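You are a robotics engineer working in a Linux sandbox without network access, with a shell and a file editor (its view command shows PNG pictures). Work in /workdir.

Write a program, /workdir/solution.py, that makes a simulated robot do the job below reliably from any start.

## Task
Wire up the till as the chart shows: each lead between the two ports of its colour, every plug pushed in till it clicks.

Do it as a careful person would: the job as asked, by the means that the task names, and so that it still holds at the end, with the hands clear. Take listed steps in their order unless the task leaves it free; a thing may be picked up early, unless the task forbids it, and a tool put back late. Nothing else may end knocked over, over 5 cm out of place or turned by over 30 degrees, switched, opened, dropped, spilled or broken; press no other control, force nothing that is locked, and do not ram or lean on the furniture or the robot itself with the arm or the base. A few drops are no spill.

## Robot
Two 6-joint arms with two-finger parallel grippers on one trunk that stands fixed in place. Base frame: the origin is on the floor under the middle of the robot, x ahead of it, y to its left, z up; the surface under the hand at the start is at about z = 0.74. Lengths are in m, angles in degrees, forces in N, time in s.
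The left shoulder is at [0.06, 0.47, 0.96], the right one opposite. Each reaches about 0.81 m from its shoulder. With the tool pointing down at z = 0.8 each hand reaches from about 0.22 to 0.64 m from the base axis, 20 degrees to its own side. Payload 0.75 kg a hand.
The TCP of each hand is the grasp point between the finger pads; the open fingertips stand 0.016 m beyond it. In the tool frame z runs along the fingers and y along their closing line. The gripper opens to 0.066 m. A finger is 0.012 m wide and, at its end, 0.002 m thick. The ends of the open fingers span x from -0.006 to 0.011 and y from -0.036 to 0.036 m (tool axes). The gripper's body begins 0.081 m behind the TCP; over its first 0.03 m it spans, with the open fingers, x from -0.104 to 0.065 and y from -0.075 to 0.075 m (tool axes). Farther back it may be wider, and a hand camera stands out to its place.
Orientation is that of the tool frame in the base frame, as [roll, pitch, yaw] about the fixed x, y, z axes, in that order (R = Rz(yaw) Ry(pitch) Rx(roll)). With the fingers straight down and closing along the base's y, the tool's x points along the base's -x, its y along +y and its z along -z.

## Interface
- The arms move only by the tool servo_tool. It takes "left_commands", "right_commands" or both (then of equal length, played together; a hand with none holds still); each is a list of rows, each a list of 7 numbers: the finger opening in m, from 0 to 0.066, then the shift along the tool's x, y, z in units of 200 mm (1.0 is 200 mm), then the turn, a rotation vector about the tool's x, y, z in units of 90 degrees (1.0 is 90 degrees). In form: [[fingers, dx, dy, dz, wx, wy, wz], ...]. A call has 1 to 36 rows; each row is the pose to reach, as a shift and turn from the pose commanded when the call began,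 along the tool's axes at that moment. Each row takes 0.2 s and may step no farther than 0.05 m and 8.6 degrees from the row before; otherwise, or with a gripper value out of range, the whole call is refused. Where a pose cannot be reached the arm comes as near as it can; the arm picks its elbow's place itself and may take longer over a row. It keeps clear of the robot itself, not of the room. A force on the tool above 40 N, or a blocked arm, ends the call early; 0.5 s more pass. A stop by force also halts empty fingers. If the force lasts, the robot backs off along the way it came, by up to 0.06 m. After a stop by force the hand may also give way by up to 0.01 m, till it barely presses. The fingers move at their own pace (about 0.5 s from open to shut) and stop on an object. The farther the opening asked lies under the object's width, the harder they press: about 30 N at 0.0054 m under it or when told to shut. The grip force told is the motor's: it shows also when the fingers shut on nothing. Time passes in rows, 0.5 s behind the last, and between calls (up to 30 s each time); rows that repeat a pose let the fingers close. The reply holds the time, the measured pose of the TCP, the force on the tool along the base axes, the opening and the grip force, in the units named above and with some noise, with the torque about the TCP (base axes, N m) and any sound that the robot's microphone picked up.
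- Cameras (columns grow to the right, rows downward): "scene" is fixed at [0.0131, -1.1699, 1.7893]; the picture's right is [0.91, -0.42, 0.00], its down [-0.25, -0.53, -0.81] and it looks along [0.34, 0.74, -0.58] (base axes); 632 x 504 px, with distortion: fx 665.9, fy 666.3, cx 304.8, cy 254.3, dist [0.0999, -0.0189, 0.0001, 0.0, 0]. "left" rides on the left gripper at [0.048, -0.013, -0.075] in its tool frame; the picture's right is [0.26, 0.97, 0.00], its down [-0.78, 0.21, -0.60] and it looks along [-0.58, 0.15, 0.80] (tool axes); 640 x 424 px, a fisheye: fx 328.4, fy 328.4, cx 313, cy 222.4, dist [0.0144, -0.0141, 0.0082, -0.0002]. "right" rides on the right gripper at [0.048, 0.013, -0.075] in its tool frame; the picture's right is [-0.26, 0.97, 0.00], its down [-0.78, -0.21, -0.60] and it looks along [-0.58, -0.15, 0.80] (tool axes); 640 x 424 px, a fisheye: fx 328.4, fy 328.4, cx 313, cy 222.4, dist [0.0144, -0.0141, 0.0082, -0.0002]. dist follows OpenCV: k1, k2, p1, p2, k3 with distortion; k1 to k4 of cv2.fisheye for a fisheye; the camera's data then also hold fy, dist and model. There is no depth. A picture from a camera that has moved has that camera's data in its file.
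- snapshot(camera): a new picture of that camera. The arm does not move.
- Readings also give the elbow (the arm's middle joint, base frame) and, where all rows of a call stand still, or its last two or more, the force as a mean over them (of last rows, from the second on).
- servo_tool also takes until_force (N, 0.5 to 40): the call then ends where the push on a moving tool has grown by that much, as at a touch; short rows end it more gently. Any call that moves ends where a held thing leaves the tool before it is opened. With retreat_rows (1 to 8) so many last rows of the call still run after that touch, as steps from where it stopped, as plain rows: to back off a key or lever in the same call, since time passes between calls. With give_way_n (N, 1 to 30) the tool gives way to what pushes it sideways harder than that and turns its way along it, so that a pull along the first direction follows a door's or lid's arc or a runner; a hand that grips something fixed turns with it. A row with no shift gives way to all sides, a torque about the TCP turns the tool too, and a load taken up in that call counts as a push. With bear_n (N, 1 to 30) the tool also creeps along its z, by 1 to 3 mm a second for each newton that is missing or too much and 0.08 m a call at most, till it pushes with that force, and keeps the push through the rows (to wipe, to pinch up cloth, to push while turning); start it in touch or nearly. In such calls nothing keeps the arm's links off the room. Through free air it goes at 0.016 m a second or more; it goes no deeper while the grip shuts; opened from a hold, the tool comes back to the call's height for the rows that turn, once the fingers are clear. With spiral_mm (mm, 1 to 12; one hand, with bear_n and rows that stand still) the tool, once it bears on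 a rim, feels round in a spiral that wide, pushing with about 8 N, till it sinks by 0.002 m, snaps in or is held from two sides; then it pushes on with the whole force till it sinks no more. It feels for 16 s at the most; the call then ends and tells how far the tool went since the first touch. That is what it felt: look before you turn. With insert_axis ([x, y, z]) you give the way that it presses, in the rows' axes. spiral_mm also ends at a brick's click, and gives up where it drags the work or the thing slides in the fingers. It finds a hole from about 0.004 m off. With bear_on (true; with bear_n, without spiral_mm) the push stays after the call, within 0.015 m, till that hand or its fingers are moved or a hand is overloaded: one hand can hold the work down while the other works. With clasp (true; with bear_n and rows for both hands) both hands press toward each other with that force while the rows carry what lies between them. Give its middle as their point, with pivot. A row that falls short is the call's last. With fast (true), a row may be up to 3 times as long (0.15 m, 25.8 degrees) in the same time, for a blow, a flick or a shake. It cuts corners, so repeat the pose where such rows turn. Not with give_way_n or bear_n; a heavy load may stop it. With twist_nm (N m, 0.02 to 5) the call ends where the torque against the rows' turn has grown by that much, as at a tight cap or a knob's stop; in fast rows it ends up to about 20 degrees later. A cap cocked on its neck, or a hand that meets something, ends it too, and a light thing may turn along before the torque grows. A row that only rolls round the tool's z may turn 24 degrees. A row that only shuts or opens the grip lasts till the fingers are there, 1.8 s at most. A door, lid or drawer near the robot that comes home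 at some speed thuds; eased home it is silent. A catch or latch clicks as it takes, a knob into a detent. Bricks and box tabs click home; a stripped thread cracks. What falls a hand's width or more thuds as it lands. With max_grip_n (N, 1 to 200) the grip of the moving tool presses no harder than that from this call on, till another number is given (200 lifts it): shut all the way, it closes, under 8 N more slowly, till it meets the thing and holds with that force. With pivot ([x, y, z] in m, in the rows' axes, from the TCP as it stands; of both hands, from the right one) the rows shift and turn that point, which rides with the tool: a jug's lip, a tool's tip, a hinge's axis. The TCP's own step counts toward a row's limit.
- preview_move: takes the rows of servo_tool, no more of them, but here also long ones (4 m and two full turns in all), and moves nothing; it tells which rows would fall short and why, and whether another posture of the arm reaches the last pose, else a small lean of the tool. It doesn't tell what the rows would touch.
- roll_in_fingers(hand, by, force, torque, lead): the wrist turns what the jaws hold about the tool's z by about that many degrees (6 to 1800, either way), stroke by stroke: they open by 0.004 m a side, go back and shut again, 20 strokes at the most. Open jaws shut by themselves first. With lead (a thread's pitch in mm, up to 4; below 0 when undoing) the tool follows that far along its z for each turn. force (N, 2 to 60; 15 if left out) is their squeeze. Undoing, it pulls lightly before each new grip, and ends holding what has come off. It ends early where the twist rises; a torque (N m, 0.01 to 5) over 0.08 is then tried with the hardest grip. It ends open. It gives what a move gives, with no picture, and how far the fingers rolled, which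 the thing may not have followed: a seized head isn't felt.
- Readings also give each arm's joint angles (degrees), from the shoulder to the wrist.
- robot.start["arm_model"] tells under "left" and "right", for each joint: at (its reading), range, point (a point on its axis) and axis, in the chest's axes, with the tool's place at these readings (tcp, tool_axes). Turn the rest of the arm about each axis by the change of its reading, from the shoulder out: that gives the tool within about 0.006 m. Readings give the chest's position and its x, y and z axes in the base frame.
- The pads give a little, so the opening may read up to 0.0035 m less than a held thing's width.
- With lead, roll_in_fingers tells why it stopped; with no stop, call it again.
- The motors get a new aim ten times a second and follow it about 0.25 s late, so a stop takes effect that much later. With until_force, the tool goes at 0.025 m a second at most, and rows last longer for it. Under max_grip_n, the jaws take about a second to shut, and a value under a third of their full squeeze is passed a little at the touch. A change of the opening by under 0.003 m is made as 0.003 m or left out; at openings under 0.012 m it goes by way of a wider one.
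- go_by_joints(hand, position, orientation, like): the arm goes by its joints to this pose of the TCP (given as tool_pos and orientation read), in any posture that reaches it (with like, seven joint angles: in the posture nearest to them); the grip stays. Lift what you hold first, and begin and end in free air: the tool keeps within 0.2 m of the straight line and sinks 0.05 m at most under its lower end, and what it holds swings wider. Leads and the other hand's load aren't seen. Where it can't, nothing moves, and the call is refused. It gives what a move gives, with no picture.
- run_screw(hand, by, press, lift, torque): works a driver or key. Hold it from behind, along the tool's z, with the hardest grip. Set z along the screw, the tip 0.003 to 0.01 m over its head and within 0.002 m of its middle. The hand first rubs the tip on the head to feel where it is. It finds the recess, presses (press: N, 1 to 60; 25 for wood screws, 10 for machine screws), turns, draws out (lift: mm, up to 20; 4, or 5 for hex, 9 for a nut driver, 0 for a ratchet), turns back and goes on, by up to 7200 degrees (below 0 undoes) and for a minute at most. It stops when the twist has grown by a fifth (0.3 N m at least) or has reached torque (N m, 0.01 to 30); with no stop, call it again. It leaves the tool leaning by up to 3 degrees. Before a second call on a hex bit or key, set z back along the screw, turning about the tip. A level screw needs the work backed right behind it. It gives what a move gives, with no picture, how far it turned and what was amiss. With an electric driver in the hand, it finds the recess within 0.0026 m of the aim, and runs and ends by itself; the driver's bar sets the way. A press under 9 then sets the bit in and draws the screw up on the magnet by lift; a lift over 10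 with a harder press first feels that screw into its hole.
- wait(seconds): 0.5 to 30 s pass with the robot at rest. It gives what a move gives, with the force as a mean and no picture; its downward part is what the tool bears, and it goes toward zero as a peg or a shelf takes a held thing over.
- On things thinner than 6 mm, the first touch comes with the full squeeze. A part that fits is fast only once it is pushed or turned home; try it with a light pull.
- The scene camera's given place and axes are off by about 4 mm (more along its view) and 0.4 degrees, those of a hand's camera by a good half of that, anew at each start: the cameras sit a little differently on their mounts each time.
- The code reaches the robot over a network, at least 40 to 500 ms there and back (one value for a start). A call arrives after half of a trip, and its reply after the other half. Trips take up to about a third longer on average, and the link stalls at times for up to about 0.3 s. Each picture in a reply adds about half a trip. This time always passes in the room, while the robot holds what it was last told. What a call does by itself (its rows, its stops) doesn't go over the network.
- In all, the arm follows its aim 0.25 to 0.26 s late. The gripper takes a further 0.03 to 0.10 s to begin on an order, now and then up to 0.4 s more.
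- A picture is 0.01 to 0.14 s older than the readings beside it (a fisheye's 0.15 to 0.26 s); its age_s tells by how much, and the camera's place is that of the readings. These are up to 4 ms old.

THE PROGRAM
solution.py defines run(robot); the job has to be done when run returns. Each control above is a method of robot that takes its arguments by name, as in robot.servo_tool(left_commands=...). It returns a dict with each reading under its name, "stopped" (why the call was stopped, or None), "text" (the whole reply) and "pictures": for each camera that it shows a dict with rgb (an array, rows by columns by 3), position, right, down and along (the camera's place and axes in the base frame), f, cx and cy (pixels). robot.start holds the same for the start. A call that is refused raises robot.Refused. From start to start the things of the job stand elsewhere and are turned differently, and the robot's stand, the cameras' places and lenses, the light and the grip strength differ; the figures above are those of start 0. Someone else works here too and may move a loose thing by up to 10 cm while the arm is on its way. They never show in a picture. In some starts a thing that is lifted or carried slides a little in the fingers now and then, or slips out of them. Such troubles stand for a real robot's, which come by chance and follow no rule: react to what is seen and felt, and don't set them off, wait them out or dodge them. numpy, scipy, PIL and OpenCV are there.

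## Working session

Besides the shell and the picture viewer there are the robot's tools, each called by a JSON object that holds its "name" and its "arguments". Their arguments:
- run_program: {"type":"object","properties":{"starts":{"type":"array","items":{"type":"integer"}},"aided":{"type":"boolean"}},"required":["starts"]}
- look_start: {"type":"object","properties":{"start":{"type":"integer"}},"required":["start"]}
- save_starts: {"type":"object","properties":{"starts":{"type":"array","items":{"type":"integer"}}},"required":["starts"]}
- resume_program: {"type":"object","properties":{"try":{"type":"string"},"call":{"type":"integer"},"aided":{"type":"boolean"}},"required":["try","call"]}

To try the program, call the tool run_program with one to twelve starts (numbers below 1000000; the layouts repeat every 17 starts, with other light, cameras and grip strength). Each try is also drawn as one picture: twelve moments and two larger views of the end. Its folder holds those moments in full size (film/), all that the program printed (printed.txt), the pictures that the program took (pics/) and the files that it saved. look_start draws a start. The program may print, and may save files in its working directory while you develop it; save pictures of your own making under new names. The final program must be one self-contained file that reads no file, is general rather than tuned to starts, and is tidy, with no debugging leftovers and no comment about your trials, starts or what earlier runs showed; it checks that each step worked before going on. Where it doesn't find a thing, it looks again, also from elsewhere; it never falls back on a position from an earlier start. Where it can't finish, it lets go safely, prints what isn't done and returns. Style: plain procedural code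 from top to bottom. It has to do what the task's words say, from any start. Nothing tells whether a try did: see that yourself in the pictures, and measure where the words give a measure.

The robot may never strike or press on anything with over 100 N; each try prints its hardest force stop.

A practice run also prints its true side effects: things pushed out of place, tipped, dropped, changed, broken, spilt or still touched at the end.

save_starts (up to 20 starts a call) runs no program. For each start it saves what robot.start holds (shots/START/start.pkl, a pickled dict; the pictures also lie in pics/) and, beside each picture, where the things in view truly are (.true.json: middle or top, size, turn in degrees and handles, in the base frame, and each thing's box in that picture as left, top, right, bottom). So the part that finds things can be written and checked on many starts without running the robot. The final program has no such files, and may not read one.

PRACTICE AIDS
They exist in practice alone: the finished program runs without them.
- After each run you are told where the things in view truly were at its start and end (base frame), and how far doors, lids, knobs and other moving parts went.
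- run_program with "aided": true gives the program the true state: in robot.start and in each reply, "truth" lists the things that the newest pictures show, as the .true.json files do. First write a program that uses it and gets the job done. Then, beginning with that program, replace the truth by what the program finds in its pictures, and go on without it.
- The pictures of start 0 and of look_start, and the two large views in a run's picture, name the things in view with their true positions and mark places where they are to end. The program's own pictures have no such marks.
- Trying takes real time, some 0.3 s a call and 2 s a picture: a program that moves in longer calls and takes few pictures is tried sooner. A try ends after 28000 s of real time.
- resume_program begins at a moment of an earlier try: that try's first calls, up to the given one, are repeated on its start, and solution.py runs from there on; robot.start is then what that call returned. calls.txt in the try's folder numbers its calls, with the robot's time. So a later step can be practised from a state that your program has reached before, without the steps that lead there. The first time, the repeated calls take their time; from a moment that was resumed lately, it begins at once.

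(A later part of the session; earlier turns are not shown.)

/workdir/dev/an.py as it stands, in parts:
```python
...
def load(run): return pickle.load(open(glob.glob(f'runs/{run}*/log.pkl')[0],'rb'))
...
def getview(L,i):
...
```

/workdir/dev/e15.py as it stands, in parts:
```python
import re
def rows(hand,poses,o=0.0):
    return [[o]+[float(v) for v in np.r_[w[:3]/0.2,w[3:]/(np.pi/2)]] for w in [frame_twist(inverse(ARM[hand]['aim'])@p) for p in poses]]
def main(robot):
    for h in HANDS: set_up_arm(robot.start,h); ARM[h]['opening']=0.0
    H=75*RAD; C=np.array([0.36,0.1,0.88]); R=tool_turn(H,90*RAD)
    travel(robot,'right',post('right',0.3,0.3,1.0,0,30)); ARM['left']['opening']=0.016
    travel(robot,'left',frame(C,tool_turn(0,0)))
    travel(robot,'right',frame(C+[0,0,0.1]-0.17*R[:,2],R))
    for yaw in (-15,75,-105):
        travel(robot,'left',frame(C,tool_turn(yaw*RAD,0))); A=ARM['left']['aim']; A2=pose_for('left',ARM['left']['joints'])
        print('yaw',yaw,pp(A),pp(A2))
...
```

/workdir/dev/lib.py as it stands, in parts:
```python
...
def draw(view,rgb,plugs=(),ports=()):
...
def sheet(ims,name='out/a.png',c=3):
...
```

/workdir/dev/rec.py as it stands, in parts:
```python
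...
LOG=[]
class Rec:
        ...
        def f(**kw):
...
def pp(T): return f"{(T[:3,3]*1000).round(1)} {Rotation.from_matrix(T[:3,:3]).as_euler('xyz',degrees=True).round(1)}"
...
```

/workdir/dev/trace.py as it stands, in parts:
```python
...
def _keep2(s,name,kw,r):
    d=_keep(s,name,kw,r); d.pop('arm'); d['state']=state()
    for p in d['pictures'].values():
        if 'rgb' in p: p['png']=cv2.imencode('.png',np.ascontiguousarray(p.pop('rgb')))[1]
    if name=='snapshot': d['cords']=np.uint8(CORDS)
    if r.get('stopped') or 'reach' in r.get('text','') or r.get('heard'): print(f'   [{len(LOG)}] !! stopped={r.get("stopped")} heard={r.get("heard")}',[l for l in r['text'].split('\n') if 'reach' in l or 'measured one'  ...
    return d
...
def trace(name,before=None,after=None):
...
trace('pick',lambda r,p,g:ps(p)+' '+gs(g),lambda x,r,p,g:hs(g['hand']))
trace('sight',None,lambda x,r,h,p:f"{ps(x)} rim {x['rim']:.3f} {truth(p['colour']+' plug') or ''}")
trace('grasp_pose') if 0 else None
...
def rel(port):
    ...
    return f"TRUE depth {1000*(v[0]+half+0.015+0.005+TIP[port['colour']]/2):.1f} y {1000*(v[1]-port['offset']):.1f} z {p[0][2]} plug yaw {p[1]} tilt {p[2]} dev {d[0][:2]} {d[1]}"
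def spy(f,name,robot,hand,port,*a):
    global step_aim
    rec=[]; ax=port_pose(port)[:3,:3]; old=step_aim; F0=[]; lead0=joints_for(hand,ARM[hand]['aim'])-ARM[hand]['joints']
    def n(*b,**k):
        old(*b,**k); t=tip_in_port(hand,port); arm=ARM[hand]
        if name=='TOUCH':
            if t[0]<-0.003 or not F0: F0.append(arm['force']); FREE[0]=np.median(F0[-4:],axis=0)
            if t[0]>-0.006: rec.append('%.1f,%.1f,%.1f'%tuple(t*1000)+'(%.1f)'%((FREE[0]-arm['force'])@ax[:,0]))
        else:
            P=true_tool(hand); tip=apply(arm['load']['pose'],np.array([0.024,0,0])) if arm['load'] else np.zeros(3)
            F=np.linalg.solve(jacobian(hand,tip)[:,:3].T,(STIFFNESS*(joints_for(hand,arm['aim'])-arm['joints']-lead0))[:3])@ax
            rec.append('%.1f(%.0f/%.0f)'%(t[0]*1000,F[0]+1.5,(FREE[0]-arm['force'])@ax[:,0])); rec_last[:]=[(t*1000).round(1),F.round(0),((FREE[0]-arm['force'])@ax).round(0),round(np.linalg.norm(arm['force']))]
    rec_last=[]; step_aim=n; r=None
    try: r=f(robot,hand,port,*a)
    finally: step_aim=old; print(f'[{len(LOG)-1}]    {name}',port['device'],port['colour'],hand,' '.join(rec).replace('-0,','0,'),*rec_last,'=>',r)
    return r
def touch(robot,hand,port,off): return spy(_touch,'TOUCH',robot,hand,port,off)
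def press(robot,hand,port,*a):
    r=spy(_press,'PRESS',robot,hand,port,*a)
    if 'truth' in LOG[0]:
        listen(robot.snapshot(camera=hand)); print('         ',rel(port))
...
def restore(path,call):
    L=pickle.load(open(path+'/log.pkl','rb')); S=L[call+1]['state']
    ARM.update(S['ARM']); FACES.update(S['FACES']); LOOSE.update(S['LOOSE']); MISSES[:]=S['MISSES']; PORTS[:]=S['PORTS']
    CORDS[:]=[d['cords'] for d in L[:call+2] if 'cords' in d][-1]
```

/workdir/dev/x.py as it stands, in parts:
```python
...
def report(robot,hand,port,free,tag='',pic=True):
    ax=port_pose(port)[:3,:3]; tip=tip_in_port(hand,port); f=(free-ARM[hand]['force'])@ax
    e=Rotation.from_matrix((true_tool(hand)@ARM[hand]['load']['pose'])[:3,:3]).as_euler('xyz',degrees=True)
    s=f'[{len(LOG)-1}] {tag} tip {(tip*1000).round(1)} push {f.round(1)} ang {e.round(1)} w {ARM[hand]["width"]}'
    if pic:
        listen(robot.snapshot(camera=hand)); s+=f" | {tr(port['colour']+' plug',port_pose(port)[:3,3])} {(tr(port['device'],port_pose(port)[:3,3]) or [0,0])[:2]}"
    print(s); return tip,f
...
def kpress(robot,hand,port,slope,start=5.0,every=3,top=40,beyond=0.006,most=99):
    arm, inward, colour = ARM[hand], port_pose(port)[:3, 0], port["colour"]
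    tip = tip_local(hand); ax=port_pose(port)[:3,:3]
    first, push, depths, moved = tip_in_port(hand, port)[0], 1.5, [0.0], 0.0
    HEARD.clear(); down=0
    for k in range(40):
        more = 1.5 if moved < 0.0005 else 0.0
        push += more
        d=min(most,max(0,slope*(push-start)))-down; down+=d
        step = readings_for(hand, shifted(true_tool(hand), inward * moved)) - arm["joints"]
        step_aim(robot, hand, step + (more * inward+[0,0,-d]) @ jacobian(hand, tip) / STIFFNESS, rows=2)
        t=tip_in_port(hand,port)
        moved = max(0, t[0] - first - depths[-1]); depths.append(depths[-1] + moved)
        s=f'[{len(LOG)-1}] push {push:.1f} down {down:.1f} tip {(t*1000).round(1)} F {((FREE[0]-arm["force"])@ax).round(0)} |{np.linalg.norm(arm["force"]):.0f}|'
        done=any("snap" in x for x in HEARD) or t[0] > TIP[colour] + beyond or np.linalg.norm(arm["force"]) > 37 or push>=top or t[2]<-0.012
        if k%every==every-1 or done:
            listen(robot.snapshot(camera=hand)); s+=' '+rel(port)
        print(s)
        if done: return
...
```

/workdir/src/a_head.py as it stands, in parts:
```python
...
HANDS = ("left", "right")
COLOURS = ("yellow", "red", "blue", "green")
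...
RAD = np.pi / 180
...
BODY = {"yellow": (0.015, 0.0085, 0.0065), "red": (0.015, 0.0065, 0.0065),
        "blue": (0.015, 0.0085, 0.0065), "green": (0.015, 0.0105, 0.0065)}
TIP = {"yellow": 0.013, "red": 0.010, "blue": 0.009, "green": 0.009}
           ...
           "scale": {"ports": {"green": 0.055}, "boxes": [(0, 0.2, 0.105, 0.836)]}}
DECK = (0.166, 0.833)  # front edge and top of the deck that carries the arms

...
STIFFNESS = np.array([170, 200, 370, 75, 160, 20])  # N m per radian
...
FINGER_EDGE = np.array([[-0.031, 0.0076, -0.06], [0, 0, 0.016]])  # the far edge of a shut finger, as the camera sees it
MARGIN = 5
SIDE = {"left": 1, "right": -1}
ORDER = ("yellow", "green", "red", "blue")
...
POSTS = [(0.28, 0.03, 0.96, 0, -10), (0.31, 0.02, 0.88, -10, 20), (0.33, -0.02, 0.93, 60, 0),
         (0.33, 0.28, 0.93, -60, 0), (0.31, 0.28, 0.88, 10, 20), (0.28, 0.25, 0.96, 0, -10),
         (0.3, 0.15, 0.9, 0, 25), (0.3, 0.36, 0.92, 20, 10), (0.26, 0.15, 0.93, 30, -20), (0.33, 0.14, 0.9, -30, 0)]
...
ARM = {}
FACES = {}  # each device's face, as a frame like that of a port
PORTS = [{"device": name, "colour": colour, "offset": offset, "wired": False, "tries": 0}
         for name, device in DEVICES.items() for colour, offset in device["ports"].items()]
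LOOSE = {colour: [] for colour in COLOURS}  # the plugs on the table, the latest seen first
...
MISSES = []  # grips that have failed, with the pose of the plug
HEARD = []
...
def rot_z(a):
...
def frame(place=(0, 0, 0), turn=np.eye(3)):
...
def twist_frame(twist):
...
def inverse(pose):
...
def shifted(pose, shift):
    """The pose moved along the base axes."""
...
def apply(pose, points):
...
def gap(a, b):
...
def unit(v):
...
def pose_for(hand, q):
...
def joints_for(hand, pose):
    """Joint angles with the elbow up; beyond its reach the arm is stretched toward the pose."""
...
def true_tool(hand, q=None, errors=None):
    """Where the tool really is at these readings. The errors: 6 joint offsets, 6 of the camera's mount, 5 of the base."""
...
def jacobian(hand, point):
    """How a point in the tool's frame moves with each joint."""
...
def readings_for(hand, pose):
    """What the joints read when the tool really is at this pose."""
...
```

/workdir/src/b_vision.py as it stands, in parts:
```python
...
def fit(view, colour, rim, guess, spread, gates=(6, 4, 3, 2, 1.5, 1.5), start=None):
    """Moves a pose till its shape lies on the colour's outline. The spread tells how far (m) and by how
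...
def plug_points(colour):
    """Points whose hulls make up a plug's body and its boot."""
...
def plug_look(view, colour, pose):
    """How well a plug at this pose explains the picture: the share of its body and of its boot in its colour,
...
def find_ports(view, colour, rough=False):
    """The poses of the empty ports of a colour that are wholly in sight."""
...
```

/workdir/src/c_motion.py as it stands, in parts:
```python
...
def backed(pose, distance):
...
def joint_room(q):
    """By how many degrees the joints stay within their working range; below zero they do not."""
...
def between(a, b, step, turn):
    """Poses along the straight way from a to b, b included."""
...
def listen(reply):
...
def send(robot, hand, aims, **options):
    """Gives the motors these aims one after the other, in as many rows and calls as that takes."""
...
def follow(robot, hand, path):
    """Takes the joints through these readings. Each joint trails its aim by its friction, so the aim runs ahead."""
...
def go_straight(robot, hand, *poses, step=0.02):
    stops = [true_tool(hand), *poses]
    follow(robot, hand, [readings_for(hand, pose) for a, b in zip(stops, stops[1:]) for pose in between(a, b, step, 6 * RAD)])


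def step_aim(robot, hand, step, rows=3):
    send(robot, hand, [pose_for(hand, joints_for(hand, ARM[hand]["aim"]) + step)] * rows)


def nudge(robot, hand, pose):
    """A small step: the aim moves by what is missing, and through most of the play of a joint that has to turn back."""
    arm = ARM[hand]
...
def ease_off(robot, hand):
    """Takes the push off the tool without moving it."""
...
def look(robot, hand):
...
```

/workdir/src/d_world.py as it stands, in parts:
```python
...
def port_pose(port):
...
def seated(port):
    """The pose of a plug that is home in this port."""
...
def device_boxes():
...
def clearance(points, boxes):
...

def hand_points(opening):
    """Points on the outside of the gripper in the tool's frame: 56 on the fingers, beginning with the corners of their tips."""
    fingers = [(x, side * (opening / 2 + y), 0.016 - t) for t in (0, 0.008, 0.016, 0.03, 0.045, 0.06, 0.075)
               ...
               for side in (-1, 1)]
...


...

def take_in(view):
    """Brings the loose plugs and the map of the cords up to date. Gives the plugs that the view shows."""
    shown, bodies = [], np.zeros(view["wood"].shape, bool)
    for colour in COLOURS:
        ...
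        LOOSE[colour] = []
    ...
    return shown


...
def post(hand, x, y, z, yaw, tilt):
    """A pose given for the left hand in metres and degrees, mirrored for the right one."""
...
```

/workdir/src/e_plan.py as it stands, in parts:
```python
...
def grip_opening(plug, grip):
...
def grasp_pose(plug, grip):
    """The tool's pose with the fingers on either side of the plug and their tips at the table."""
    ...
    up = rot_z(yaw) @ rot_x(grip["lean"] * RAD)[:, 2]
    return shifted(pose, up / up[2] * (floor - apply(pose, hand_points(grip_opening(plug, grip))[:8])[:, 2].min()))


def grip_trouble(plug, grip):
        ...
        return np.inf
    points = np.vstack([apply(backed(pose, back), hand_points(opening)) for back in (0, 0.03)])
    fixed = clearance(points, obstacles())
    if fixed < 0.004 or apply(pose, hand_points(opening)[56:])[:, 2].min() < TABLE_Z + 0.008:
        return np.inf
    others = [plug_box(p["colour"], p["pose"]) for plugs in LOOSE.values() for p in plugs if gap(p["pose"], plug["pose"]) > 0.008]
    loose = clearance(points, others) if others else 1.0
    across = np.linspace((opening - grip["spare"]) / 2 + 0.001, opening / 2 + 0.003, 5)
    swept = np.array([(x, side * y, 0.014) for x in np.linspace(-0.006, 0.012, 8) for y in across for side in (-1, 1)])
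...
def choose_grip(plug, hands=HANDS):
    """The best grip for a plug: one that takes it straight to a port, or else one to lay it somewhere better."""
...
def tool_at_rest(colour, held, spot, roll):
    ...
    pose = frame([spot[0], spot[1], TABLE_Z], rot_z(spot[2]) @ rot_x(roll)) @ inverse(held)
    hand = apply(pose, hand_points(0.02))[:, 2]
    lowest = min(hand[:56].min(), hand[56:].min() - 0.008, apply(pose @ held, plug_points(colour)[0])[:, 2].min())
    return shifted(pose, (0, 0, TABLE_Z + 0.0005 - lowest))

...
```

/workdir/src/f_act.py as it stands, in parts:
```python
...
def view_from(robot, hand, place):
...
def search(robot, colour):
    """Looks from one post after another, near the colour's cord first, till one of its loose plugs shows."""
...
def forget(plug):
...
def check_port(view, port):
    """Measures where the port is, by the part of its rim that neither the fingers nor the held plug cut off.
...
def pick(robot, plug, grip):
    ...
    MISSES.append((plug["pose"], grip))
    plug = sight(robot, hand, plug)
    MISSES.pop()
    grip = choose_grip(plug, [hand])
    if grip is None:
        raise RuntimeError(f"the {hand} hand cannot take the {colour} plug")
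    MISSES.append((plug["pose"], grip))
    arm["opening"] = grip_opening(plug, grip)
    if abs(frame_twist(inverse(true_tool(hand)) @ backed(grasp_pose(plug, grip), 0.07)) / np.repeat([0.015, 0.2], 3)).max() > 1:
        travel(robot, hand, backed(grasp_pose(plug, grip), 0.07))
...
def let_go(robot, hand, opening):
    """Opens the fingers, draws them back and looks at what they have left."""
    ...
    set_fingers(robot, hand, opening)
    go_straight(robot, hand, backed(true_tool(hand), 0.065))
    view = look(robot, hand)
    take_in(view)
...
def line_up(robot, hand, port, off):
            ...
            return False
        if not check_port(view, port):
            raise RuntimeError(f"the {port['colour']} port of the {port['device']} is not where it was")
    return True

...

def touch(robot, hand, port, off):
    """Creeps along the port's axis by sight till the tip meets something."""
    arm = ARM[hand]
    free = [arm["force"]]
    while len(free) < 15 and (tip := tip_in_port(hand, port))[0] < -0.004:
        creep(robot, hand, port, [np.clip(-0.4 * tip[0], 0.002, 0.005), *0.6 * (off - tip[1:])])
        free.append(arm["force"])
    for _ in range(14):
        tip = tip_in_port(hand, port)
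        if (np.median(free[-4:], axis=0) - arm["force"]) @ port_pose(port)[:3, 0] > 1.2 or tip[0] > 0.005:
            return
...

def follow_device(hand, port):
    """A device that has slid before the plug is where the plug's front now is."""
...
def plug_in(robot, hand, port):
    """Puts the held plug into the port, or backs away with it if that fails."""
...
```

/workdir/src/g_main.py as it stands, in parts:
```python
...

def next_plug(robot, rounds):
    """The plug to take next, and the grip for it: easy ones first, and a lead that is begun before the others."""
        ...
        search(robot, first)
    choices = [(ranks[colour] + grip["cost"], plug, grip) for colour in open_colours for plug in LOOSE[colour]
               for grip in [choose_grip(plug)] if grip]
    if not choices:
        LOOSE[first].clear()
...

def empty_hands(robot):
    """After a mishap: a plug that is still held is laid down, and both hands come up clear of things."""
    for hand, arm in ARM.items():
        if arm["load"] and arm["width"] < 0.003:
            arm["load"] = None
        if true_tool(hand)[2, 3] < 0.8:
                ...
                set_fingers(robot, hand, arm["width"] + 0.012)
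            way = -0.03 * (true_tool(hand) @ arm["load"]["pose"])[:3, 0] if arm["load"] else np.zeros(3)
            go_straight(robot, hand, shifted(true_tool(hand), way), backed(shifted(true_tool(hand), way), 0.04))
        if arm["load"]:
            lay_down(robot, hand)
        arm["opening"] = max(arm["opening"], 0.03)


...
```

```bash
cd /workdir; grep -vE "TOUCH|PRESS|TRUE|check_load|check_port" runs/025_start6/printed.txt | cut -c1-200 | head -90
```

```text
[26]    survey -> left [-0.5 -0.3  0.3  2.2 -1.9  1.3] [-0.7 -0.6  0.6] [ 0.02 -0.09 -0.05] [-0.1  0.4 -0.6] [ 0.04 -0.32] | right [-0.7  0.2 -0.2  1.  -0.2 -2.3] [ 0.7 -0.   0.9] [-0.05  0.19  0.09] 
      cash drawer [553.8 319.  785.3] [ 0.   0.  12.4]
      printer [536.2  84.3 785.3] [ 0.   0.  -2.7]
      till [ 549.8 -146.3  785.3] [ 0.   0.  -1.2]
      scale [ 542.3 -408.8  785.3] [ 0.   0.  -4.3]
      yellow [438.1 131.1 747. ] [  1.6   0.8 -97.1]
      yellow [486.3 124.9 747.2] [ -0.5  -1.6 -98.8]
      red [308.6  94.6 746.1] [ -0.1  -1.6 -69.5]
      red [353.2 112.1 746. ] [ -1.7   0.3 -69.3]
      blue [454.8 -21.8 745.9] [-0.6  0.2 55.2]
      blue [495.2 -49.9 745.6] [ 0.5  1.2 52.7]
      green [335.  -57.7 745.6] [ -0.3  -0.1 123.5]
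      green [371.5 -32.2 744.2] [ -6.4  -1.1 122.4]
[26] t=65.4 pick yellow [438.1 131.1 747. ] [  1.6   0.8 -97.1] left t25 l0 a-4 s14 -> printer 0.0
[28]    sight -> yellow [439.5 131.  747. ] [  1.2   1.6 -97.4] rim 0.077 [([0.433, 0.132, 0.746], 173.0, 90), ([0.48, 0.126, 0.746], 173.0, 90)]
[30]    sight -> yellow [439.4 130.7 746.7] [  1.2  -0.3 -97.6] rim 0.077 [([0.433, 0.132, 0.746], 173.0, 90), ([0.48, 0.126, 0.746], 173.0, 90)]
[37]    pick -> [-0.3  0.3 13.5] tilt 25.6 side False firm True w 0.016
[37] t=116.8 plug_in left printer yellow room 23
   [69] !! stopped=None heard=snap []
[75]    plug_in -> True
[75] t=174.2 pick yellow [486.3 125.7 748.5] [ -0.5   0.6 -97.7] left t25 l20 a-4 s8 -> cash drawer 2.0
[77]    sight -> yellow [485.9 123.6 747.1] [ -0.2  -0.1 -75.8] rim 0.069 [([0.523, 0.141, 0.786], -92.0, 89), ([0.48, 0.125, 0.746], -165.0, 90)]
[80]    sight -> yellow [484.9 124.5 748.6] [  0.1   1.4 -75.3] rim 0.076 [([0.523, 0.141, 0.784], -92.0, 92), ([0.48, 0.125, 0.746], -165.0, 90)]
   [84] !! stopped=stopped in row 3 (left hand): the force on the tool passed its limit at 50 N (the readings are from after the stop); the commanded pose is now the measured one heard=None ['stopped 
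Trying again: the left arm was held up.
[86] t=202.5 pick yellow [484.9 124.5 748.6] [  0.1   1.4 -75.3] left t25 l10 a3 s8 -> cash drawer 2.5
[88]    sight -> yellow [486.9 114.9 747.3] [  2.4   1.  -75.8] rim 0.069 [([0.523, 0.142, 0.784], -95.0, 92), ([0.481, 0.116, 0.746], -166.0, 90)]
[90]    sight -> yellow [492.5 111.1 747.8] [  1.3   0.2 -75.8] rim 0.068 [([0.523, 0.141, 0.784], -92.0, 93), ([0.486, 0.112, 0.746], -166.0, 90)]
   [91] !! stopped=stopped in row 4 (left hand): the force on the tool passed its limit at 47 N (the readings are from after the stop); the commanded pose is now the measured one heard=None ['stopped 
Trying again: the left arm was held up.
[93] t=215.1 pick green [335.  -57.7 745.6] [ -0.3  -0.1 123.5] right t25 l0 a-4 s14 -> till 0.0
[96]    sight -> green [334.2 -55.8 746.1] [  0.    0.3 123.4] rim 0.084 [([0.33, -0.055, 0.747], 34.0, 88), ([0.366, -0.03, 0.747], 33.0, 89)]
[98]    sight -> green [333.9 -56.4 746.5] [  0.1   0.3 123.5] rim 0.084 [([0.33, -0.055, 0.747], 34.0, 88), ([0.366, -0.03, 0.747], 33.0, 89)]
[103]    pick -> [ 0.6  0.2 13.5] tilt 25.3 side False firm True w 0.0199
[103] t=238.0 plug_in right till green room 20
   [134] !! stopped=None heard=snap []
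[140]    plug_in -> True
[140] t=295.1 pick green [370.2 -32.3 747.1] [ -1.    1.3 122.7] right t25 l0 a-4 s14 -> scale 0.0
[142]    sight -> green [371.6 -32.9 746.1] [ -0.   -0.2 123.1] rim 0.086 [([0.528, -0.212, 0.786], -91.0, 88), ([0.368, -0.032, 0.747], 34.0, 89)]
[144]    sight -> green [371.5 -33.  746.6] [ -0.1  -0.3 123.2] rim 0.084 [([0.528, -0.212, 0.786], -91.0, 88), ([0.368, -0.032, 0.747], 34.0, 89)]
[149]    pick -> [ 0.8  0.2 11.8] tilt 24.5 side False firm True w 0.0199
[149] t=315.2 plug_in right scale green room 9
[194]    plug_in -> True
[194] t=381.9 pick red [353.7 110.8 746.8] [  1.6  -1.9 -70.5] left t25 l0 a-4 s14 -> printer 0.0
[197]    sight -> red [354.5 111.5 746.1] [  1.   -0.1 -69.5] rim 0.073 [([0.303, 0.097, 0.746], -159.0, 90), ([0.348, 0.114, 0.746], -159.0, 90)]
[199]    sight -> red [354.5 111.5 746.2] [  2.4  -1.  -69.2] rim 0.073 [([0.303, 0.097, 0.746], -159.0, 90), ([0.348, 0.114, 0.746], -159.0, 90)]
[205]    pick -> [ 2.2  0.2 17.1] tilt 7.2 side False firm True w 0.0119
[205] t=404.8 lay_down [ 2.2  0.2 17.1] tilt 7.2 side False firm True w 0.0119
[212]    lay_down -> ['yellow [489.8 118.2 748.4] [  0.3   0.9 -79.3]', 'red [408.   99.  746.8] [  0.9  -0.3 -61.1]', 'red [309.1  95.9 747.2] [  1.6   1.1 -70.2]', 'blue [493.7 -49.3 746.8] [-2.2 -1
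[212] t=417.8 pick red [408.   99.  746.8] [  0.9  -0.3 -61.1] left t25 l0 a-4 s14 -> printer 0.0
[214]    sight -> red [408.7  98.7 746. ] [  0.9  -0.3 -60.9] rim 0.073 [([0.303, 0.097, 0.746], -158.0, 90), ([0.402, 0.101, 0.746], -151.0, 90)]
[216]    sight -> red [408.5  98.7 746.4] [  1.9  -1.2 -61. ] rim 0.071 [([0.303, 0.097, 0.746], -158.0, 90), ([0.402, 0.101, 0.746], -151.0, 90)]
[223]    pick -> [ 2.1 -0.  11.4] tilt 26.8 side False firm True w 0.0121
[223] t=436.4 plug_in left printer red room 16
[259]    plug_in -> True
[259] t=490.8 pick yellow [491.6 111.  747.3] [  0.1  -0.2 -75.8] left t25 l0 a-4 s8 -> cash drawer 2.1
[261]    sight -> yellow [492.2 110.9 747.3] [  0.7   0.8 -75.9] rim 0.081 [([0.536, 0.151, 0.785], -98.0, 90), ([0.487, 0.112, 0.746], -166.0, 90)]
[263]    sight -> yellow [493.1 110.3 747.2] [  1.5   0.1 -75.6] rim 0.068 [([0.536, 0.15, 0.784], -96.0, 93), ([0.487, 0.112, 0.746], -166.0, 90)]
   [265] !! stopped=stopped in row 2 (left hand): the force on the tool passed its limit at 42 N (the readings are from after the stop); the commanded pose is now the measured one heard=None ['stopped
Trying again: the left arm was held up.
[267] t=509.6 pick yellow [493.1 110.3 747.2] [  1.5   0.1 -75.6] left t25 l10 a-4 s14 -> cash drawer 2.5
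[269]    sight -> yellow [497.1 106.7 747.1] [  2.8   0.5 -75.3] rim 0.081 [([0.54, 0.143, 0.784], -95.0, 92), ([0.491, 0.107, 0.746], -166.0, 90)]
[272]    sight -> yellow [497.9 106.3 747.4] [  1.3   1.1 -75.6] rim 0.058 [([0.54, 0.142, 0.784], -92.0, 93), ([0.491, 0.107, 0.746], -166.0, 90)]
   [273] !! stopped=stopped in row 6 (left hand): the force on the tool passed its limit at 40 N (the readings are from after the stop); the commanded pose is now the measured one heard=None ['stopped
Trying again: the left arm was held up.
[275] t=525.5 pick red [309.1  95.9 747.2] [  1.6   1.1 -70.2] left t15 l0 a-4 s14 -> None 3.5
[277]    sight -> red [306.8  90.5 745.5] [  3.   -0.3 -79.4] rim 0.076 [([0.301, 0.093, 0.746], -169.0, 90), ([0.545, 0.076, 0.784], -85.0, 93)]
[279]    sight -> red [307.   90.3 746. ] [  2.8  -0.1 -79.5] rim 0.076 [([0.301, 0.093, 0.746], -169.0, 90), ([0.545, 0.076, 0.784], -85.0, 93)]
[284]    pick -> [ 0.3  0.3 12.6] tilt 13.3 side False firm True w 0.0119
[284] t=541.3 lay_down [ 0.3  0.3 12.6] tilt 13.3 side False firm True w 0.0119
[291]    lay_down -> ['yellow [507.  106.  746.7] [  3.2  -2.8 -79.5]', 'red [330.8 -50.  746.3] [  0.3   1.6 -66.4]', 'blue [444.5 -77.5 743.4] [-4.5  2.2 75.7]', 'blue [486.  -78.7 745.9] [  4.1 -11
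[291] t=555.5 pick red [330.8 -50.  746.3] [  0.3   1.6 -66.4] right t25 l0 a-4 s14 -> till 0.0
[294]    sight -> red [329.9 -50.1 746.4] [  0.1  -0.6 -67.4] rim 0.074 [([0.326, -0.048, 0.746], -157.0, 90), ([0.545, 0.076, 0.784], -86.0, 93)]
[296]    sight -> red [330.1 -50.  746.7] [ -1.6  -0.8 -67.7] rim 0.072 [([0.326, -0.048, 0.746], -157.0, 90), ([0.545, 0.076, 0.784], -86.0, 93)]
[301]    pick -> [-0.5  0.3 12.6] tilt 24.9 side False firm True w 0.0119
[301] t=581.1 plug_in right till red room 22
   [328] !! stopped=None heard=snap []
[334]    plug_in -> True
[334] t=631.0 pick blue [484.1 -73.8 746.1] [-2.2 -0.8 73.1] right t20 l0 a-4 s14 -> till 0.5
[336]    sight -> blue [482.5 -72.8 746.6] [ 0.6 -0.8 71.4] rim 0.084 [([0.436, -0.073, 0.746], -11.0, 90), ([0.479, -0.071, 0.746], -18.0, 90)]
[338]    sight -> blue [482.9 -72.6 746.5] [-1.6 -1.1 71.1] rim 0.080 [([0.436, -0.073, 0.746], -11.0, 90), ([0.479, -0.071, 0.746], -18.0, 90)]
[345]    pick -> [-1.   0.2 11.3] tilt 17.9 side False firm True w 0.0158
[345] t=653.1 plug_in right till blue room 8
[375]    plug_in -> True
[375] t=698.7 pick blue [439.1 -74.7 746.5] [ 5.6 -1.1 78.8] right t15 l0 a-4 s14 -> None 3.5
[377]    sight -> blue [439.2 -73.7 747.1] [ 0.   0.4 71.8] rim 0.087 [([0.435, -0.072, 0.746], -18.0, 90), ([0.525, -0.075, 0.786], -83.0, 87)]
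[379]    sight -> blue [439.1 -73.4 746.8] [-1.6 -1.1 71.7] rim 0.085 [([0.435, -0.072, 0.746], -18.0, 90), ([0.525, -0.075, 0.786], -83.0, 87)]
[384]    pick -> [-0.4  0.2 12.9] tilt 13.5 side False firm True w 0.016
[384] t=718.1 lay_down [-0.4  0.2 12.9] tilt 13.5 side False firm True w 0.016
[391]    lay_down -> ['yellow [512.9  92.7 746.5] [  1.3  -3.3 -84. ]', 'blue [345.4  57.  747.7] [ 0.3  3.  60.1]']
```

```bash
cd /workdir; cat > dev/t42.py <<'EOF'
exec(open('dev/an.py').read())
for run in sys.argv[1:]:
    L=load(run); last={}; print(run)
    for i,d in enumerate(L):
        if not d['pictures']: continue
        for t in d.get('truth',[]):
            if 'plug' in t['name']: continue
            c=np.array(t['centre']); n=t['name']
            if n in last and np.linalg.norm(c-last[n][0])>(0.015 if 'lead' in n else 0.004) and (i<75 or 'lead' not in n): print('  ',last[n][1],'->',i,n,last[n][0],c,t.get('yaw'))
            last[n]=c,i
EOF
python dev/t42.py 025_start1 025_start3 025_start6 013; ls runs/025_start1; cat dev/t31.py
```

```text
025_start1
   35 -> 38 yellow lead [0.333 0.069 0.756] [0.317 0.106 0.749] None
   94 -> 124 receipt printer [ 0.58  -0.01   0.807] [ 0.588 -0.01   0.807] -93.0
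   355 -> 378 receipt printer [ 0.588 -0.01   0.807] [ 0.597 -0.011  0.807] -89.0
025_start3
   37 -> 40 yellow lead [0.423 0.198 0.756] [0.356 0.2   0.751] None
   42 -> 74 receipt printer [0.562 0.084 0.807] [0.572 0.084 0.807] -93.0
   628 -> 659 receipt printer [0.572 0.084 0.807] [0.583 0.087 0.807] -91.0
025_start6
   37 -> 40 yellow lead [0.474 0.269 0.757] [0.385 0.232 0.752] None
   42 -> 70 yellow lead [0.389 0.229 0.752] [0.4   0.216 0.752] None
   42 -> 70 receipt printer [0.619 0.083 0.807] [0.623 0.083 0.807] -94.0
   154 -> 189 counter scale [ 0.635 -0.412  0.788] [ 0.642 -0.41   0.788] -97.0
   228 -> 254 receipt printer [0.623 0.083 0.807] [0.633 0.087 0.807] -97.0
   263 -> 269 receipt printer [0.633 0.087 0.807] [0.64  0.084 0.807] -95.0
   272 -> 277 receipt printer [0.64  0.084 0.807] [0.655 0.082 0.807] -87.0
013
   36 -> 39 green lead [ 0.363 -0.122  0.756] [ 0.339 -0.161  0.751] None
   249 -> 279 receipt printer [0.582 0.152 0.807] [0.576 0.158 0.807] -92.0
calls.txt
film
film.png
log.pkl
pics
printed.txt
solution.py
exec(open('dev/an.py').read())
ims=[]
for a in sys.argv[1:]:
    run,i=a.split(':'); L=load(run); i=int(i)
    v,rgb=getview(L,i)
    b=(70,290,200,430)
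    ims.append(cv2.resize(np.ascontiguousarray(np.uint8(np.clip(255*(rgb[b[0]:b[1],b[2]:b[3],::-1]/255.)**0.7,0,255))),None,fx=3,fy=3,interpolation=cv2.INTER_CUBIC))
sheet(ims,c=2)
```

```bash
cd /workdir; cat > dev/v.py <<'EOF'
# view logged pictures: dev/v.py RUN i j k ...
exec(open('dev/an.py').read())
L=load(sys.argv[1]); ims=[]
for i in map(int,sys.argv[2:]):
    while not L[i]['pictures']: i+=1
    v,rgb=getview(L,i); rgb=np.uint8(255*(rgb/255.)**0.75)
    im=draw(v,rgb,[p for ps in LOOSE.values() for p in ps],[port_pose(p) for p in PORTS if p['device'] in FACES and apply(inverse(v['camera']),port_pose(p)[:3,3])[2]>0.02])
    cv2.putText(im,f'{i} {v["hand"]}',(5,20),0,0.7,(255,255,255),2); ims.append(im)
sheet(ims,c=min(len(ims),2 if len(ims)<=4 else 3))
EOF
python dev/v.py 025_start6 40 42 77 80 263 394
```

```text
(no output)
```

View /workdir/out/a.png

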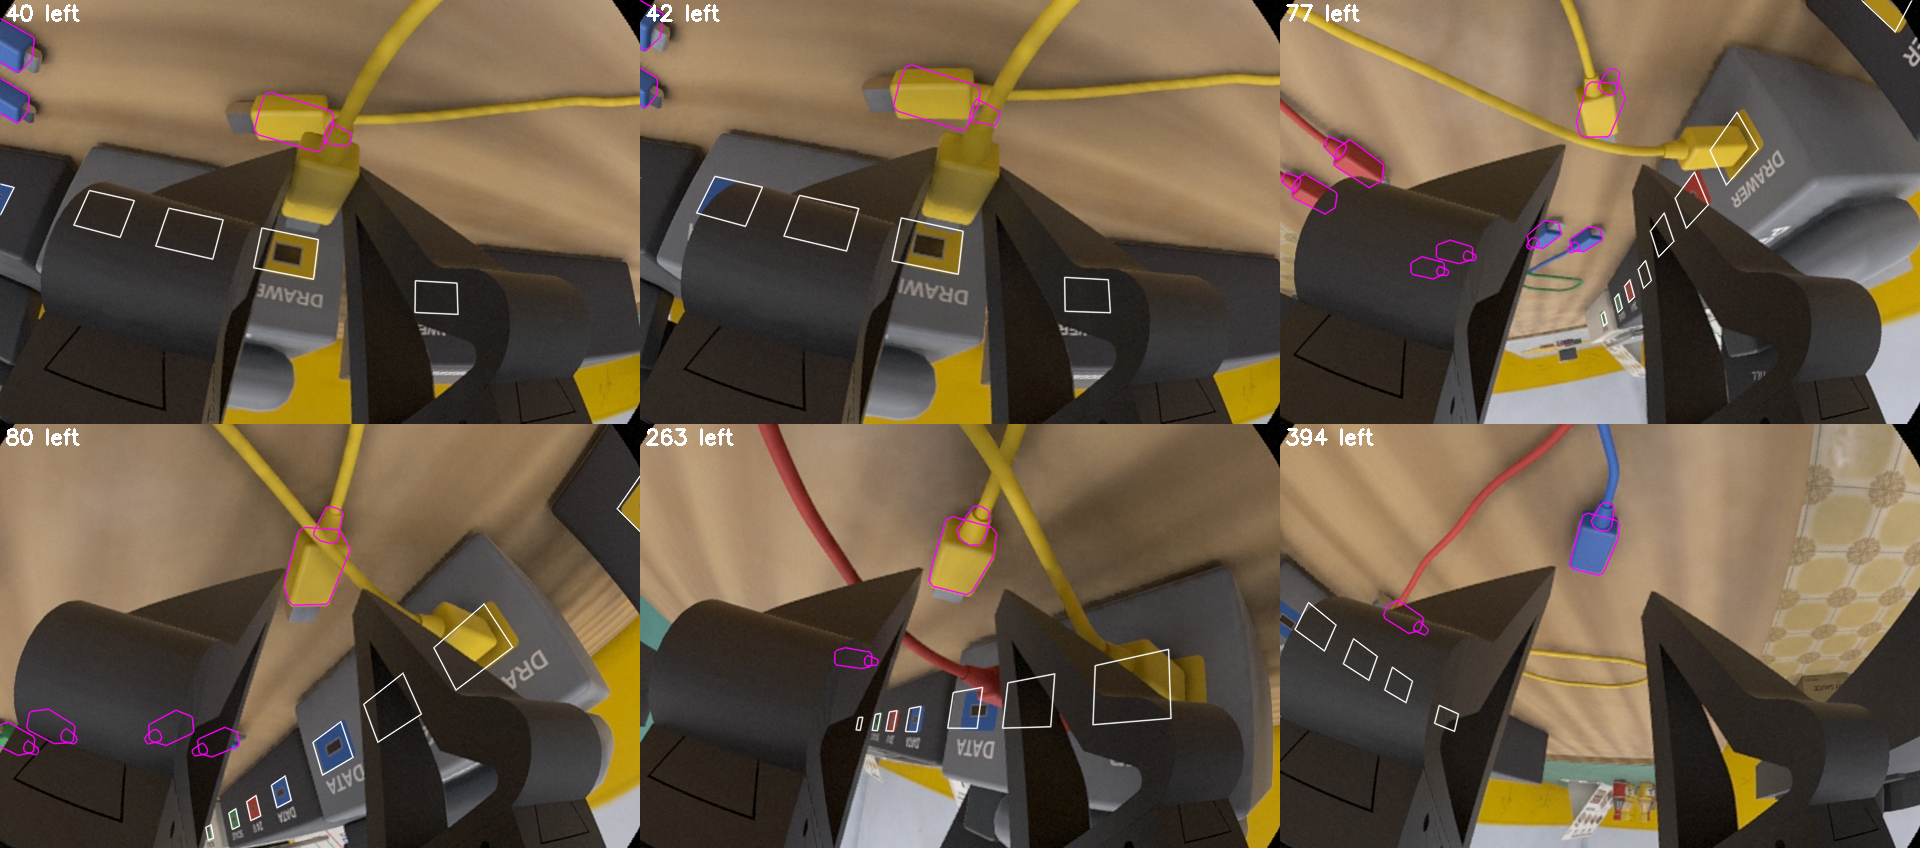

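```bash
cd /workdir; cp -r src dev/src_v1; python - <<'EOF'
import re
def sub(path, old, new):
    s=open(path).read(); assert s.count(old)==1,(path,old,s.count(old)); open(path,'w').write(s.replace(old,new))
def cut(path, name, new):
    s=open(path).read(); m=re.search(r'^def '+name+r'\(.*?(?=^def |^# ----|\Z)',s,re.S|re.M); assert m,name
    tail='\n\n' if m.end()<len(s) else ''
    open(path,'w').write(s[:m.start()]+(new.strip('\n')+'\n'+tail if new else '')+s[m.end():])
open('dev/ed.py','w').write('''import re
def sub(path, old, new):
    path='/workdir/src/'+path; s=open(path).read(); assert s.count(old)==1,(path,old,s.count(old)); open(path,'w').write(s.replace(old,new))
def cut(path, name, new):
    path='/workdir/src/'+path; s=open(path).read(); m=re.search(r'^def '+name+r'\\(.*?(?=^def |^# ----|\\Z)',s,re.S|re.M); assert m,name
    open(path,'w').write(s[:m.start()]+(new.strip('\\n')+'\\n\\n\\n' if new else '')+s[m.end():])
''')
EOF
python - <<'EOF'
exec(open('/workdir/dev/ed.py').read())
sub('a_head.py','DECK = (0.166, 0.833)','DECK = (0.174, 0.838)')
sub('a_head.py','''MARGIN = 5
''','''MARGIN = 5  # pixels beside a finger's edge that are not trusted
# Points on the outside of the gripper's rail, far block, camera and wrist, in the tool's frame.
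GRIPPER = np.array([*itertools.product((-0.024, 0, 0.022), np.linspace(-0.075, 0.075, 11), (-0.08, -0.1)),
                    *itertools.product((-0.104, -0.08, -0.055), (-0.023, 0, 0.023), (-0.098, -0.138)),
                    *itertools.product((0.04, 0.065), (-0.025, 0, 0.025), (-0.068, -0.09)),
                    *itertools.product((-0.03, 0.03), (-0.03, 0.03), (-0.13, -0.17, -0.21))])
# The same for a finger, its y counted from its pad, beginning with the four corners of its tip.
FINGER = np.array([(x, y, 0.016 - t) for t in (0, 0.008, 0.016, 0.024, 0.033, 0.042, 0.052, 0.063, 0.075)
                   for y in (0, min(0.002 + 0.42 * t, 0.028))
                   for x in np.linspace(-min(0.002 + 0.42 * t, 0.029), min(0.008 + 0.35 * t, 0.029), 5 if y and t else 2)])
WIGGLE = 5 * RAD
''')
cut('d_world.py','hand_points','''
def finger_points(opening, count=None):
    finger = FINGER[:count] + [0, opening / 2, 0]
    return np.vstack([finger, finger * [1, -1, 1]])


def hand_points(opening):
    return np.vstack([finger_points(opening), GRIPPER])
''')
sub('e_plan.py','apply(pose, hand_points(grip_opening(plug, grip))[:8])','apply(pose, finger_points(grip_opening(plug, grip), 4))')
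sub('e_plan.py','apply(pose, hand_points(opening)[56:])','apply(pose, GRIPPER)')
sub('e_plan.py','''    hand = apply(pose, hand_points(0.02))[:, 2]
    lowest = min(hand[:56].min(), hand[56:].min() - 0.008, apply(pose @ held, plug_points(colour)[0])[:, 2].min())
''','''    lowest = min(apply(pose, finger_points(0.02))[:, 2].min(), apply(pose, GRIPPER)[:, 2].min() - 0.008,
                 apply(pose @ held, plug_points(colour)[0])[:, 2].min())
''')
sub('e_plan.py','''    loose = clearance(points, others) if others else 1.0
''','''    others += [(seated(port) @ frame((-0.04, 0, -0.003)), (0.015, 0.004, 0.005)) for port in PORTS if port["wired"]]
    loose = clearance(points, others) if others else 1.0
''')
sub('e_plan.py','''for back in (0, 0.03)])
    fixed''','''for back in (0, 0.015, 0.035)])
    fixed''')

sub('c_motion.py','''    stops = [true_tool(hand), *poses]
    follow(robot, hand, [readings_for(hand, pose) for a, b in zip(stops, stops[1:]) for pose in between(a, b, step, 6 * RAD)])
''','''    stops = [true_tool(hand), *poses]
    follow(robot, hand, [readings_for(hand, pose) for a, b in zip(stops, stops[1:]) for pose in between(a, b, step, 6 * RAD)])


def draw_back(robot, hand, distance):
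    """Lifts the hand along its fingers, or as near to that as the joints allow."""
    here = true_tool(hand)
    ways = [shifted(backed(here, share * distance), (0, 0, (1 - share) * distance)) for share in (1, 0.7, 0.35, 0)]
    go_straight(robot, hand, next((way for way in ways if joint_room(readings_for(hand, way)) > -2), ways[-1]))
''')

sub('d_world.py','''def take_in(view):
    """Brings the loose plugs and the map of the cords up to date. Gives the plugs that the view shows."""
    shown,''','''def track_ports(view):
    """Moves the devices whose empty ports the view shows away from their places."""
    for colour in COLOURS:
        for pose in find_ports(view, colour):
            port = min((port for port in PORTS if port["colour"] == colour), key=lambda port: gap(port_pose(port), pose))
            off = gap(port_pose(port), pose)
            if gap(pose, view["camera"]) < 0.3 and off < 0.12 and not port["wired"]:
                if off > 0.008 or port["lost"]:
                    note_port(port, pose)
                port["lost"] = False


def take_in(view):
    """Brings the devices, the loose plugs and the map of the cords up to date. Gives the plugs that the view shows."""
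    track_ports(view)
    shown,''')
sub('a_head.py','"wired": False, "tries": 0}','"wired": False, "lost": False, "tries": 0}')

cut('f_act.py','sight','''
def find_again(robot, port):
    """Looks at a device from before it, and then from the posts, till its port shows."""
    hand = min(HANDS, key=lambda hand: gap(port_pose(port), frame(ARM[hand]["shoulder"])))
    x, y = port_pose(port)[:2, 3] * [1, SIDE[hand]]
    near = [(max(x - back, 0.3), y + aside, 0.88, 0, 35) for back in (0.12, 0.17) for aside in (0, 0.06, -0.06)]
    for place in [place for place in near if joint_room(readings_for(hand, post(hand, *place))) > 0] + POSTS:
        take_in(view_from(robot, hand, place))
        if not port["lost"]:
            return
    port["lost"] = False
    raise RuntimeError(f"the {port['colour']} port of the {port['device']} was not found again")


def sight(robot, hand, plug, swerve):
    """The plug as a new picture shows it, if it has not moved far or turned by more than so many degrees."""
    view, colour = look(robot, hand), plug["colour"]
    near = [p for p in take_in(view) if p["colour"] == colour and gap(p["pose"], plug["pose"]) < 0.02]
    seen = [p for p in near if p["pose"][:3, 0] @ plug["pose"][:3, 0] >= np.cos(swerve * RAD)]
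    if seen:
        return min(seen, key=lambda p: gap(p["pose"], plug["pose"]))
    pose, rim = fit(view, colour, plug_rim, plug["pose"], (0.003, 0.003, 0.003, 3, 3, 3), (10, 7, 4, 3, 2, 1.5))
    if rim > 0.045 and plug_look(view, colour, pose)[0] > 0.55:
        return dict(plug, pose=pose)
    if not near:
        forget(plug)
    raise RuntimeError(f"the {colour} plug is not where it was")
''')
sub('f_act.py','''    plug = sight(robot, hand, plug)
    MISSES.pop()''','''    plug = sight(robot, hand, plug, 180)
    MISSES.pop()''')
sub('f_act.py','''    plug = sight(robot, hand, plug)
    pose = grasp_pose(plug, grip)
    go_straight(robot, hand, backed(pose, 0.012), backed(pose, 0.004), step=0.006)
    for _ in range(3):
        nudge(robot, hand, pose)
        if abs(apply(inverse(pose), true_tool(hand)[:3, 3]) / [0.002, 0.0015, 0.001]).max() < 1:
            break
''','''    plug = sight(robot, hand, plug, 20)
    pose = grasp_pose(plug, grip)
    go_straight(robot, hand, backed(pose, 0.012), backed(pose, 0.004), step=0.006)
    for _ in range(3):
        if gap(true_tool(hand), pose) > 0.012:
            raise RuntimeError(f"the fingers do not get down to the {colour} plug")
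        nudge(robot, hand, pose)
        if abs(apply(inverse(pose), true_tool(hand)[:3, 3]) / [0.002, 0.0015, 0.001]).max() < 1 or arm["force"][2] > 15:
            break
''')
sub('f_act.py','''    go_straight(robot, hand, backed(true_tool(hand), 0.065))
''','''    draw_back(robot, hand, 0.065)
''')
sub('f_act.py','''        if not check_port(view, port):
            raise''','''        if not check_port(view, port):
            port["lost"] = True
            raise''')
cut('f_act.py','press','''
def twisted(hand, pose, angle):
    """The tool's pose turned about the line from the wrist to the held plug's tip: the big joints and the tip stay."""
    wrist = frame((0, 0, -ARM[hand]["tool"]))
    return pose @ wrist @ twist_frame(np.r_[0, 0, 0, angle * unit(held_tip(hand) - wrist[:3, 3])]) @ inverse(wrist)


def clicked():
    return any("snap" in sound for sound in HEARD)


def press(robot, hand, port):
    """Works the plug home with a light push and a wiggle, so that a light device does not slide away.
    The push grows only while the plug makes no headway. Tells whether it clicked."""
    arm, inward = ARM[hand], port_pose(port)[:3, 0]
    push, moved, depth, gains = 1.5, 0.0, tip_in_port(hand, port)[0], []
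    for _ in range(36):
        more = 1.5 if moved < 0.0005 else 0.0
        push += more
        step = readings_for(hand, shifted(true_tool(hand), inward * moved)) - arm["joints"]
        aim = pose_for(hand, joints_for(hand, arm["aim"]) + step + more * inward @ jacobian(hand, held_tip(hand)) / STIFFNESS)
        angles = [WIGGLE, WIGGLE, -WIGGLE, -WIGGLE] * (3 if push > 5 else 0)
        send(robot, hand, [twisted(hand, aim, angle) for angle in angles] + [aim] * 2)
        moved = max(0, tip_in_port(hand, port)[0] - depth)
        depth += moved
        gains += [moved] if angles else []
        blocked = push > 10 and sum(gains) < 0.003 and sum(gains[-2:]) < 0.0006
        if clicked() or blocked or sum(gains) > TIP[port["colour"]] + 0.007 or np.linalg.norm(arm["force"]) > 34:
            break
    return clicked()


def pull_out(robot, hand, port):
    here, outward = true_tool(hand), -port_pose(port)[:3, 0]
    count = 8 if tip_in_port(hand, port)[0] > 0.005 else 0
    wiggles = [twisted(hand, shifted(here, outward * 0.0015 * k), WIGGLE * (-1) ** k) for k in range(1, 2 * count)]
    go_straight(robot, hand, *wiggles, shifted(here, outward * 0.04), step=0.005)
''')
cut('f_act.py','tip_in_port','''
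def held_tip(hand):
    """Where the held plug's tip is in the tool's frame."""
    load = ARM[hand]["load"]
    return apply(load["pose"], np.array([BODY[load["colour"]][0] + TIP[load["colour"]], 0, 0]))


def tip_in_port(hand, port):
    return apply(inverse(port_pose(port)) @ true_tool(hand), held_tip(hand))
''')
sub('f_act.py','''        touch(robot, hand, port, off)
        outcome = press(robot, hand, port)
        ease_off(robot, hand)
        follow_device(hand, port)
        if outcome != "blocked":
            port["wired"] = True
            let_go(robot, hand, arm["width"] + 0.011)
            return
        go_straight(robot, hand, shifted(true_tool(hand), -0.035 * port_pose(port)[:3, 0]), step=0.005)
''','''        HEARD.clear()
        touch(robot, hand, port, off)
        press(robot, hand, port)
        ease_off(robot, hand)
        if clicked():
            port["wired"] = True
            let_go(robot, hand, arm["width"] + 0.011)
            return
        pull_out(robot, hand, port)
''')
cut('f_act.py','follow_device','')
sub('g_main.py','''    choices = [(ranks[colour] + grip["cost"], plug, grip) for colour in open_colours for plug in LOOSE[colour]
               for grip in [choose_grip(plug)] if grip]
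''','''    choices = [(ranks[colour] + grip["cost"] - urgency(plug), plug, grip) for colour in open_colours for plug in LOOSE[colour]
               for grip in [choose_grip(plug)] if grip]
''')
sub('g_main.py','''def next_plug(''','''def urgency(plug):
    """A plug that lies close before a device is best taken while the ports above it are still empty."""
    return np.clip(150 * (0.09 - clearance(plug["pose"][None, :3, 3], device_boxes())), 0, 6)


def next_plug(''')
sub('g_main.py','''            way = -0.03 * (true_tool(hand) @ arm["load"]["pose"])[:3, 0] if arm["load"] else np.zeros(3)
            go_straight(robot, hand, shifted(true_tool(hand), way), backed(shifted(true_tool(hand), way), 0.04))
''','''            if arm["load"]:
                go_straight(robot, hand, shifted(true_tool(hand), -0.03 * (true_tool(hand) @ arm["load"]["pose"])[:3, 0]))
            draw_back(robot, hand, 0.045)
''')
sub('g_main.py','''            empty_hands(robot)
            plug, grip =''','''            empty_hands(robot)
            for port in PORTS:
                if port["lost"]:
                    find_again(robot, port)
            plug, grip =''')
EOF
python - <<'EOF'
s=open('/workdir/dev/trace.py').read()
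s=s.replace("trace('sight',None,lambda x,r,h,p:","trace('find_again',lambda r,p:p['device']+pp(port_pose(p)),lambda x,r,p:pp(port_pose(p)))\ntrace('sight',None,lambda x,r,h,p,s:")
a=s.index('def spy'); b=s.index('def touch')
s=s[:a]+'''def spy(f,name,robot,hand,port,*a):
    global send
    rec=[]; ax=port_pose(port)[:3,:3]; old=send; F0=[]; lead0=joints_for(hand,ARM[hand]['aim'])-ARM[hand]['joints']
    def n(*b,**k):
        old(*b,**k); t=tip_in_port(hand,port); arm=ARM[hand]
        if name=='TOUCH':
            if t[0]<-0.003 or not F0: F0.append(arm['force']); FREE[0]=np.median(F0[-4:],axis=0)
            rec[:]=['%.1f,%.1f,%.1f'%tuple(t*1000)+'(%.1f)'%((FREE[0]-arm['force'])@ax[:,0])]
        else:
            F=np.linalg.solve(jacobian(hand,held_tip(hand))[:,:3].T,(STIFFNESS*(joints_for(hand,arm['aim'])-arm['joints']-lead0))[:3])@ax
            rec.append(('~' if len(b[2])>3 else '')+'%.1f(%.0f/%.0f)'%(t[0]*1000,F[0]+1.5,(FREE[0]-arm['force'])@ax[:,0])); rec_last[:]=[(t*1000).round(1),((FREE[0]-arm['force'])@ax).round(0),round(np.linalg.norm(arm['force']))]
    rec_last=[]; send=n; r=None
    try: r=f(robot,hand,port,*a)
    finally: send=old; print(f'[{len(LOG)-1}]    {name}',port['device'],port['colour'],hand,' '.join(rec).replace('-0,','0,'),*rec_last,'=>',r)
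    return r
_note=note_port
def note_port(port,pose):
    if gap(port_pose(port),pose)>0.006: print(f'[{len(LOG)-1}]    MOVED',port['device'],port['colour'],pp(port_pose(port)),'->',pp(pose))
    _note(port,pose)
'''+s[b:]
s=s.replace("PORTS[:]=S['PORTS']","PORTS[:]=S['PORTS']; [p.setdefault('lost',False) for p in PORTS]")
s=s.replace("if r.get('stopped') or 'reach' in r.get('text','') or r.get('heard'):","if r.get('stopped') or 'reach' in r.get('text','') or r.get('heard'):")
open('/workdir/dev/trace.py','w').write(s)
s=open('/workdir/dev/full.py').read().replace('[22]','[24]'); open('/workdir/dev/full.py','w').write(s)
EOF
mv dev/x.py dev/x_k.py; echo > dev/x.py
cat > dev/e23.py <<'EOF'
def main(robot):
    restore('/workdir/runs/013_start0',249)
    hand='left'; port=[p for p in PORTS if p['device']=='printer' and p['colour']=='red'][0]; arm=ARM[hand]
    arm.setdefault('force',np.zeros(3))
    plug_in(robot,hand,port); snap=listen(robot.snapshot(camera=hand)); print(rel(port))
    p=[p for p in PORTS if p['device']=='printer' and p['colour']=='blue'][0]; p['lost']=True
    ARM[hand]['opening']=0.066
    FACES['printer']=FACES['printer']@frame((0.02,0.02,0),rot_z(0.2)); find_again(robot,p)
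EOF
dev/build.sh e23
```

```text
1505 solution.py
```

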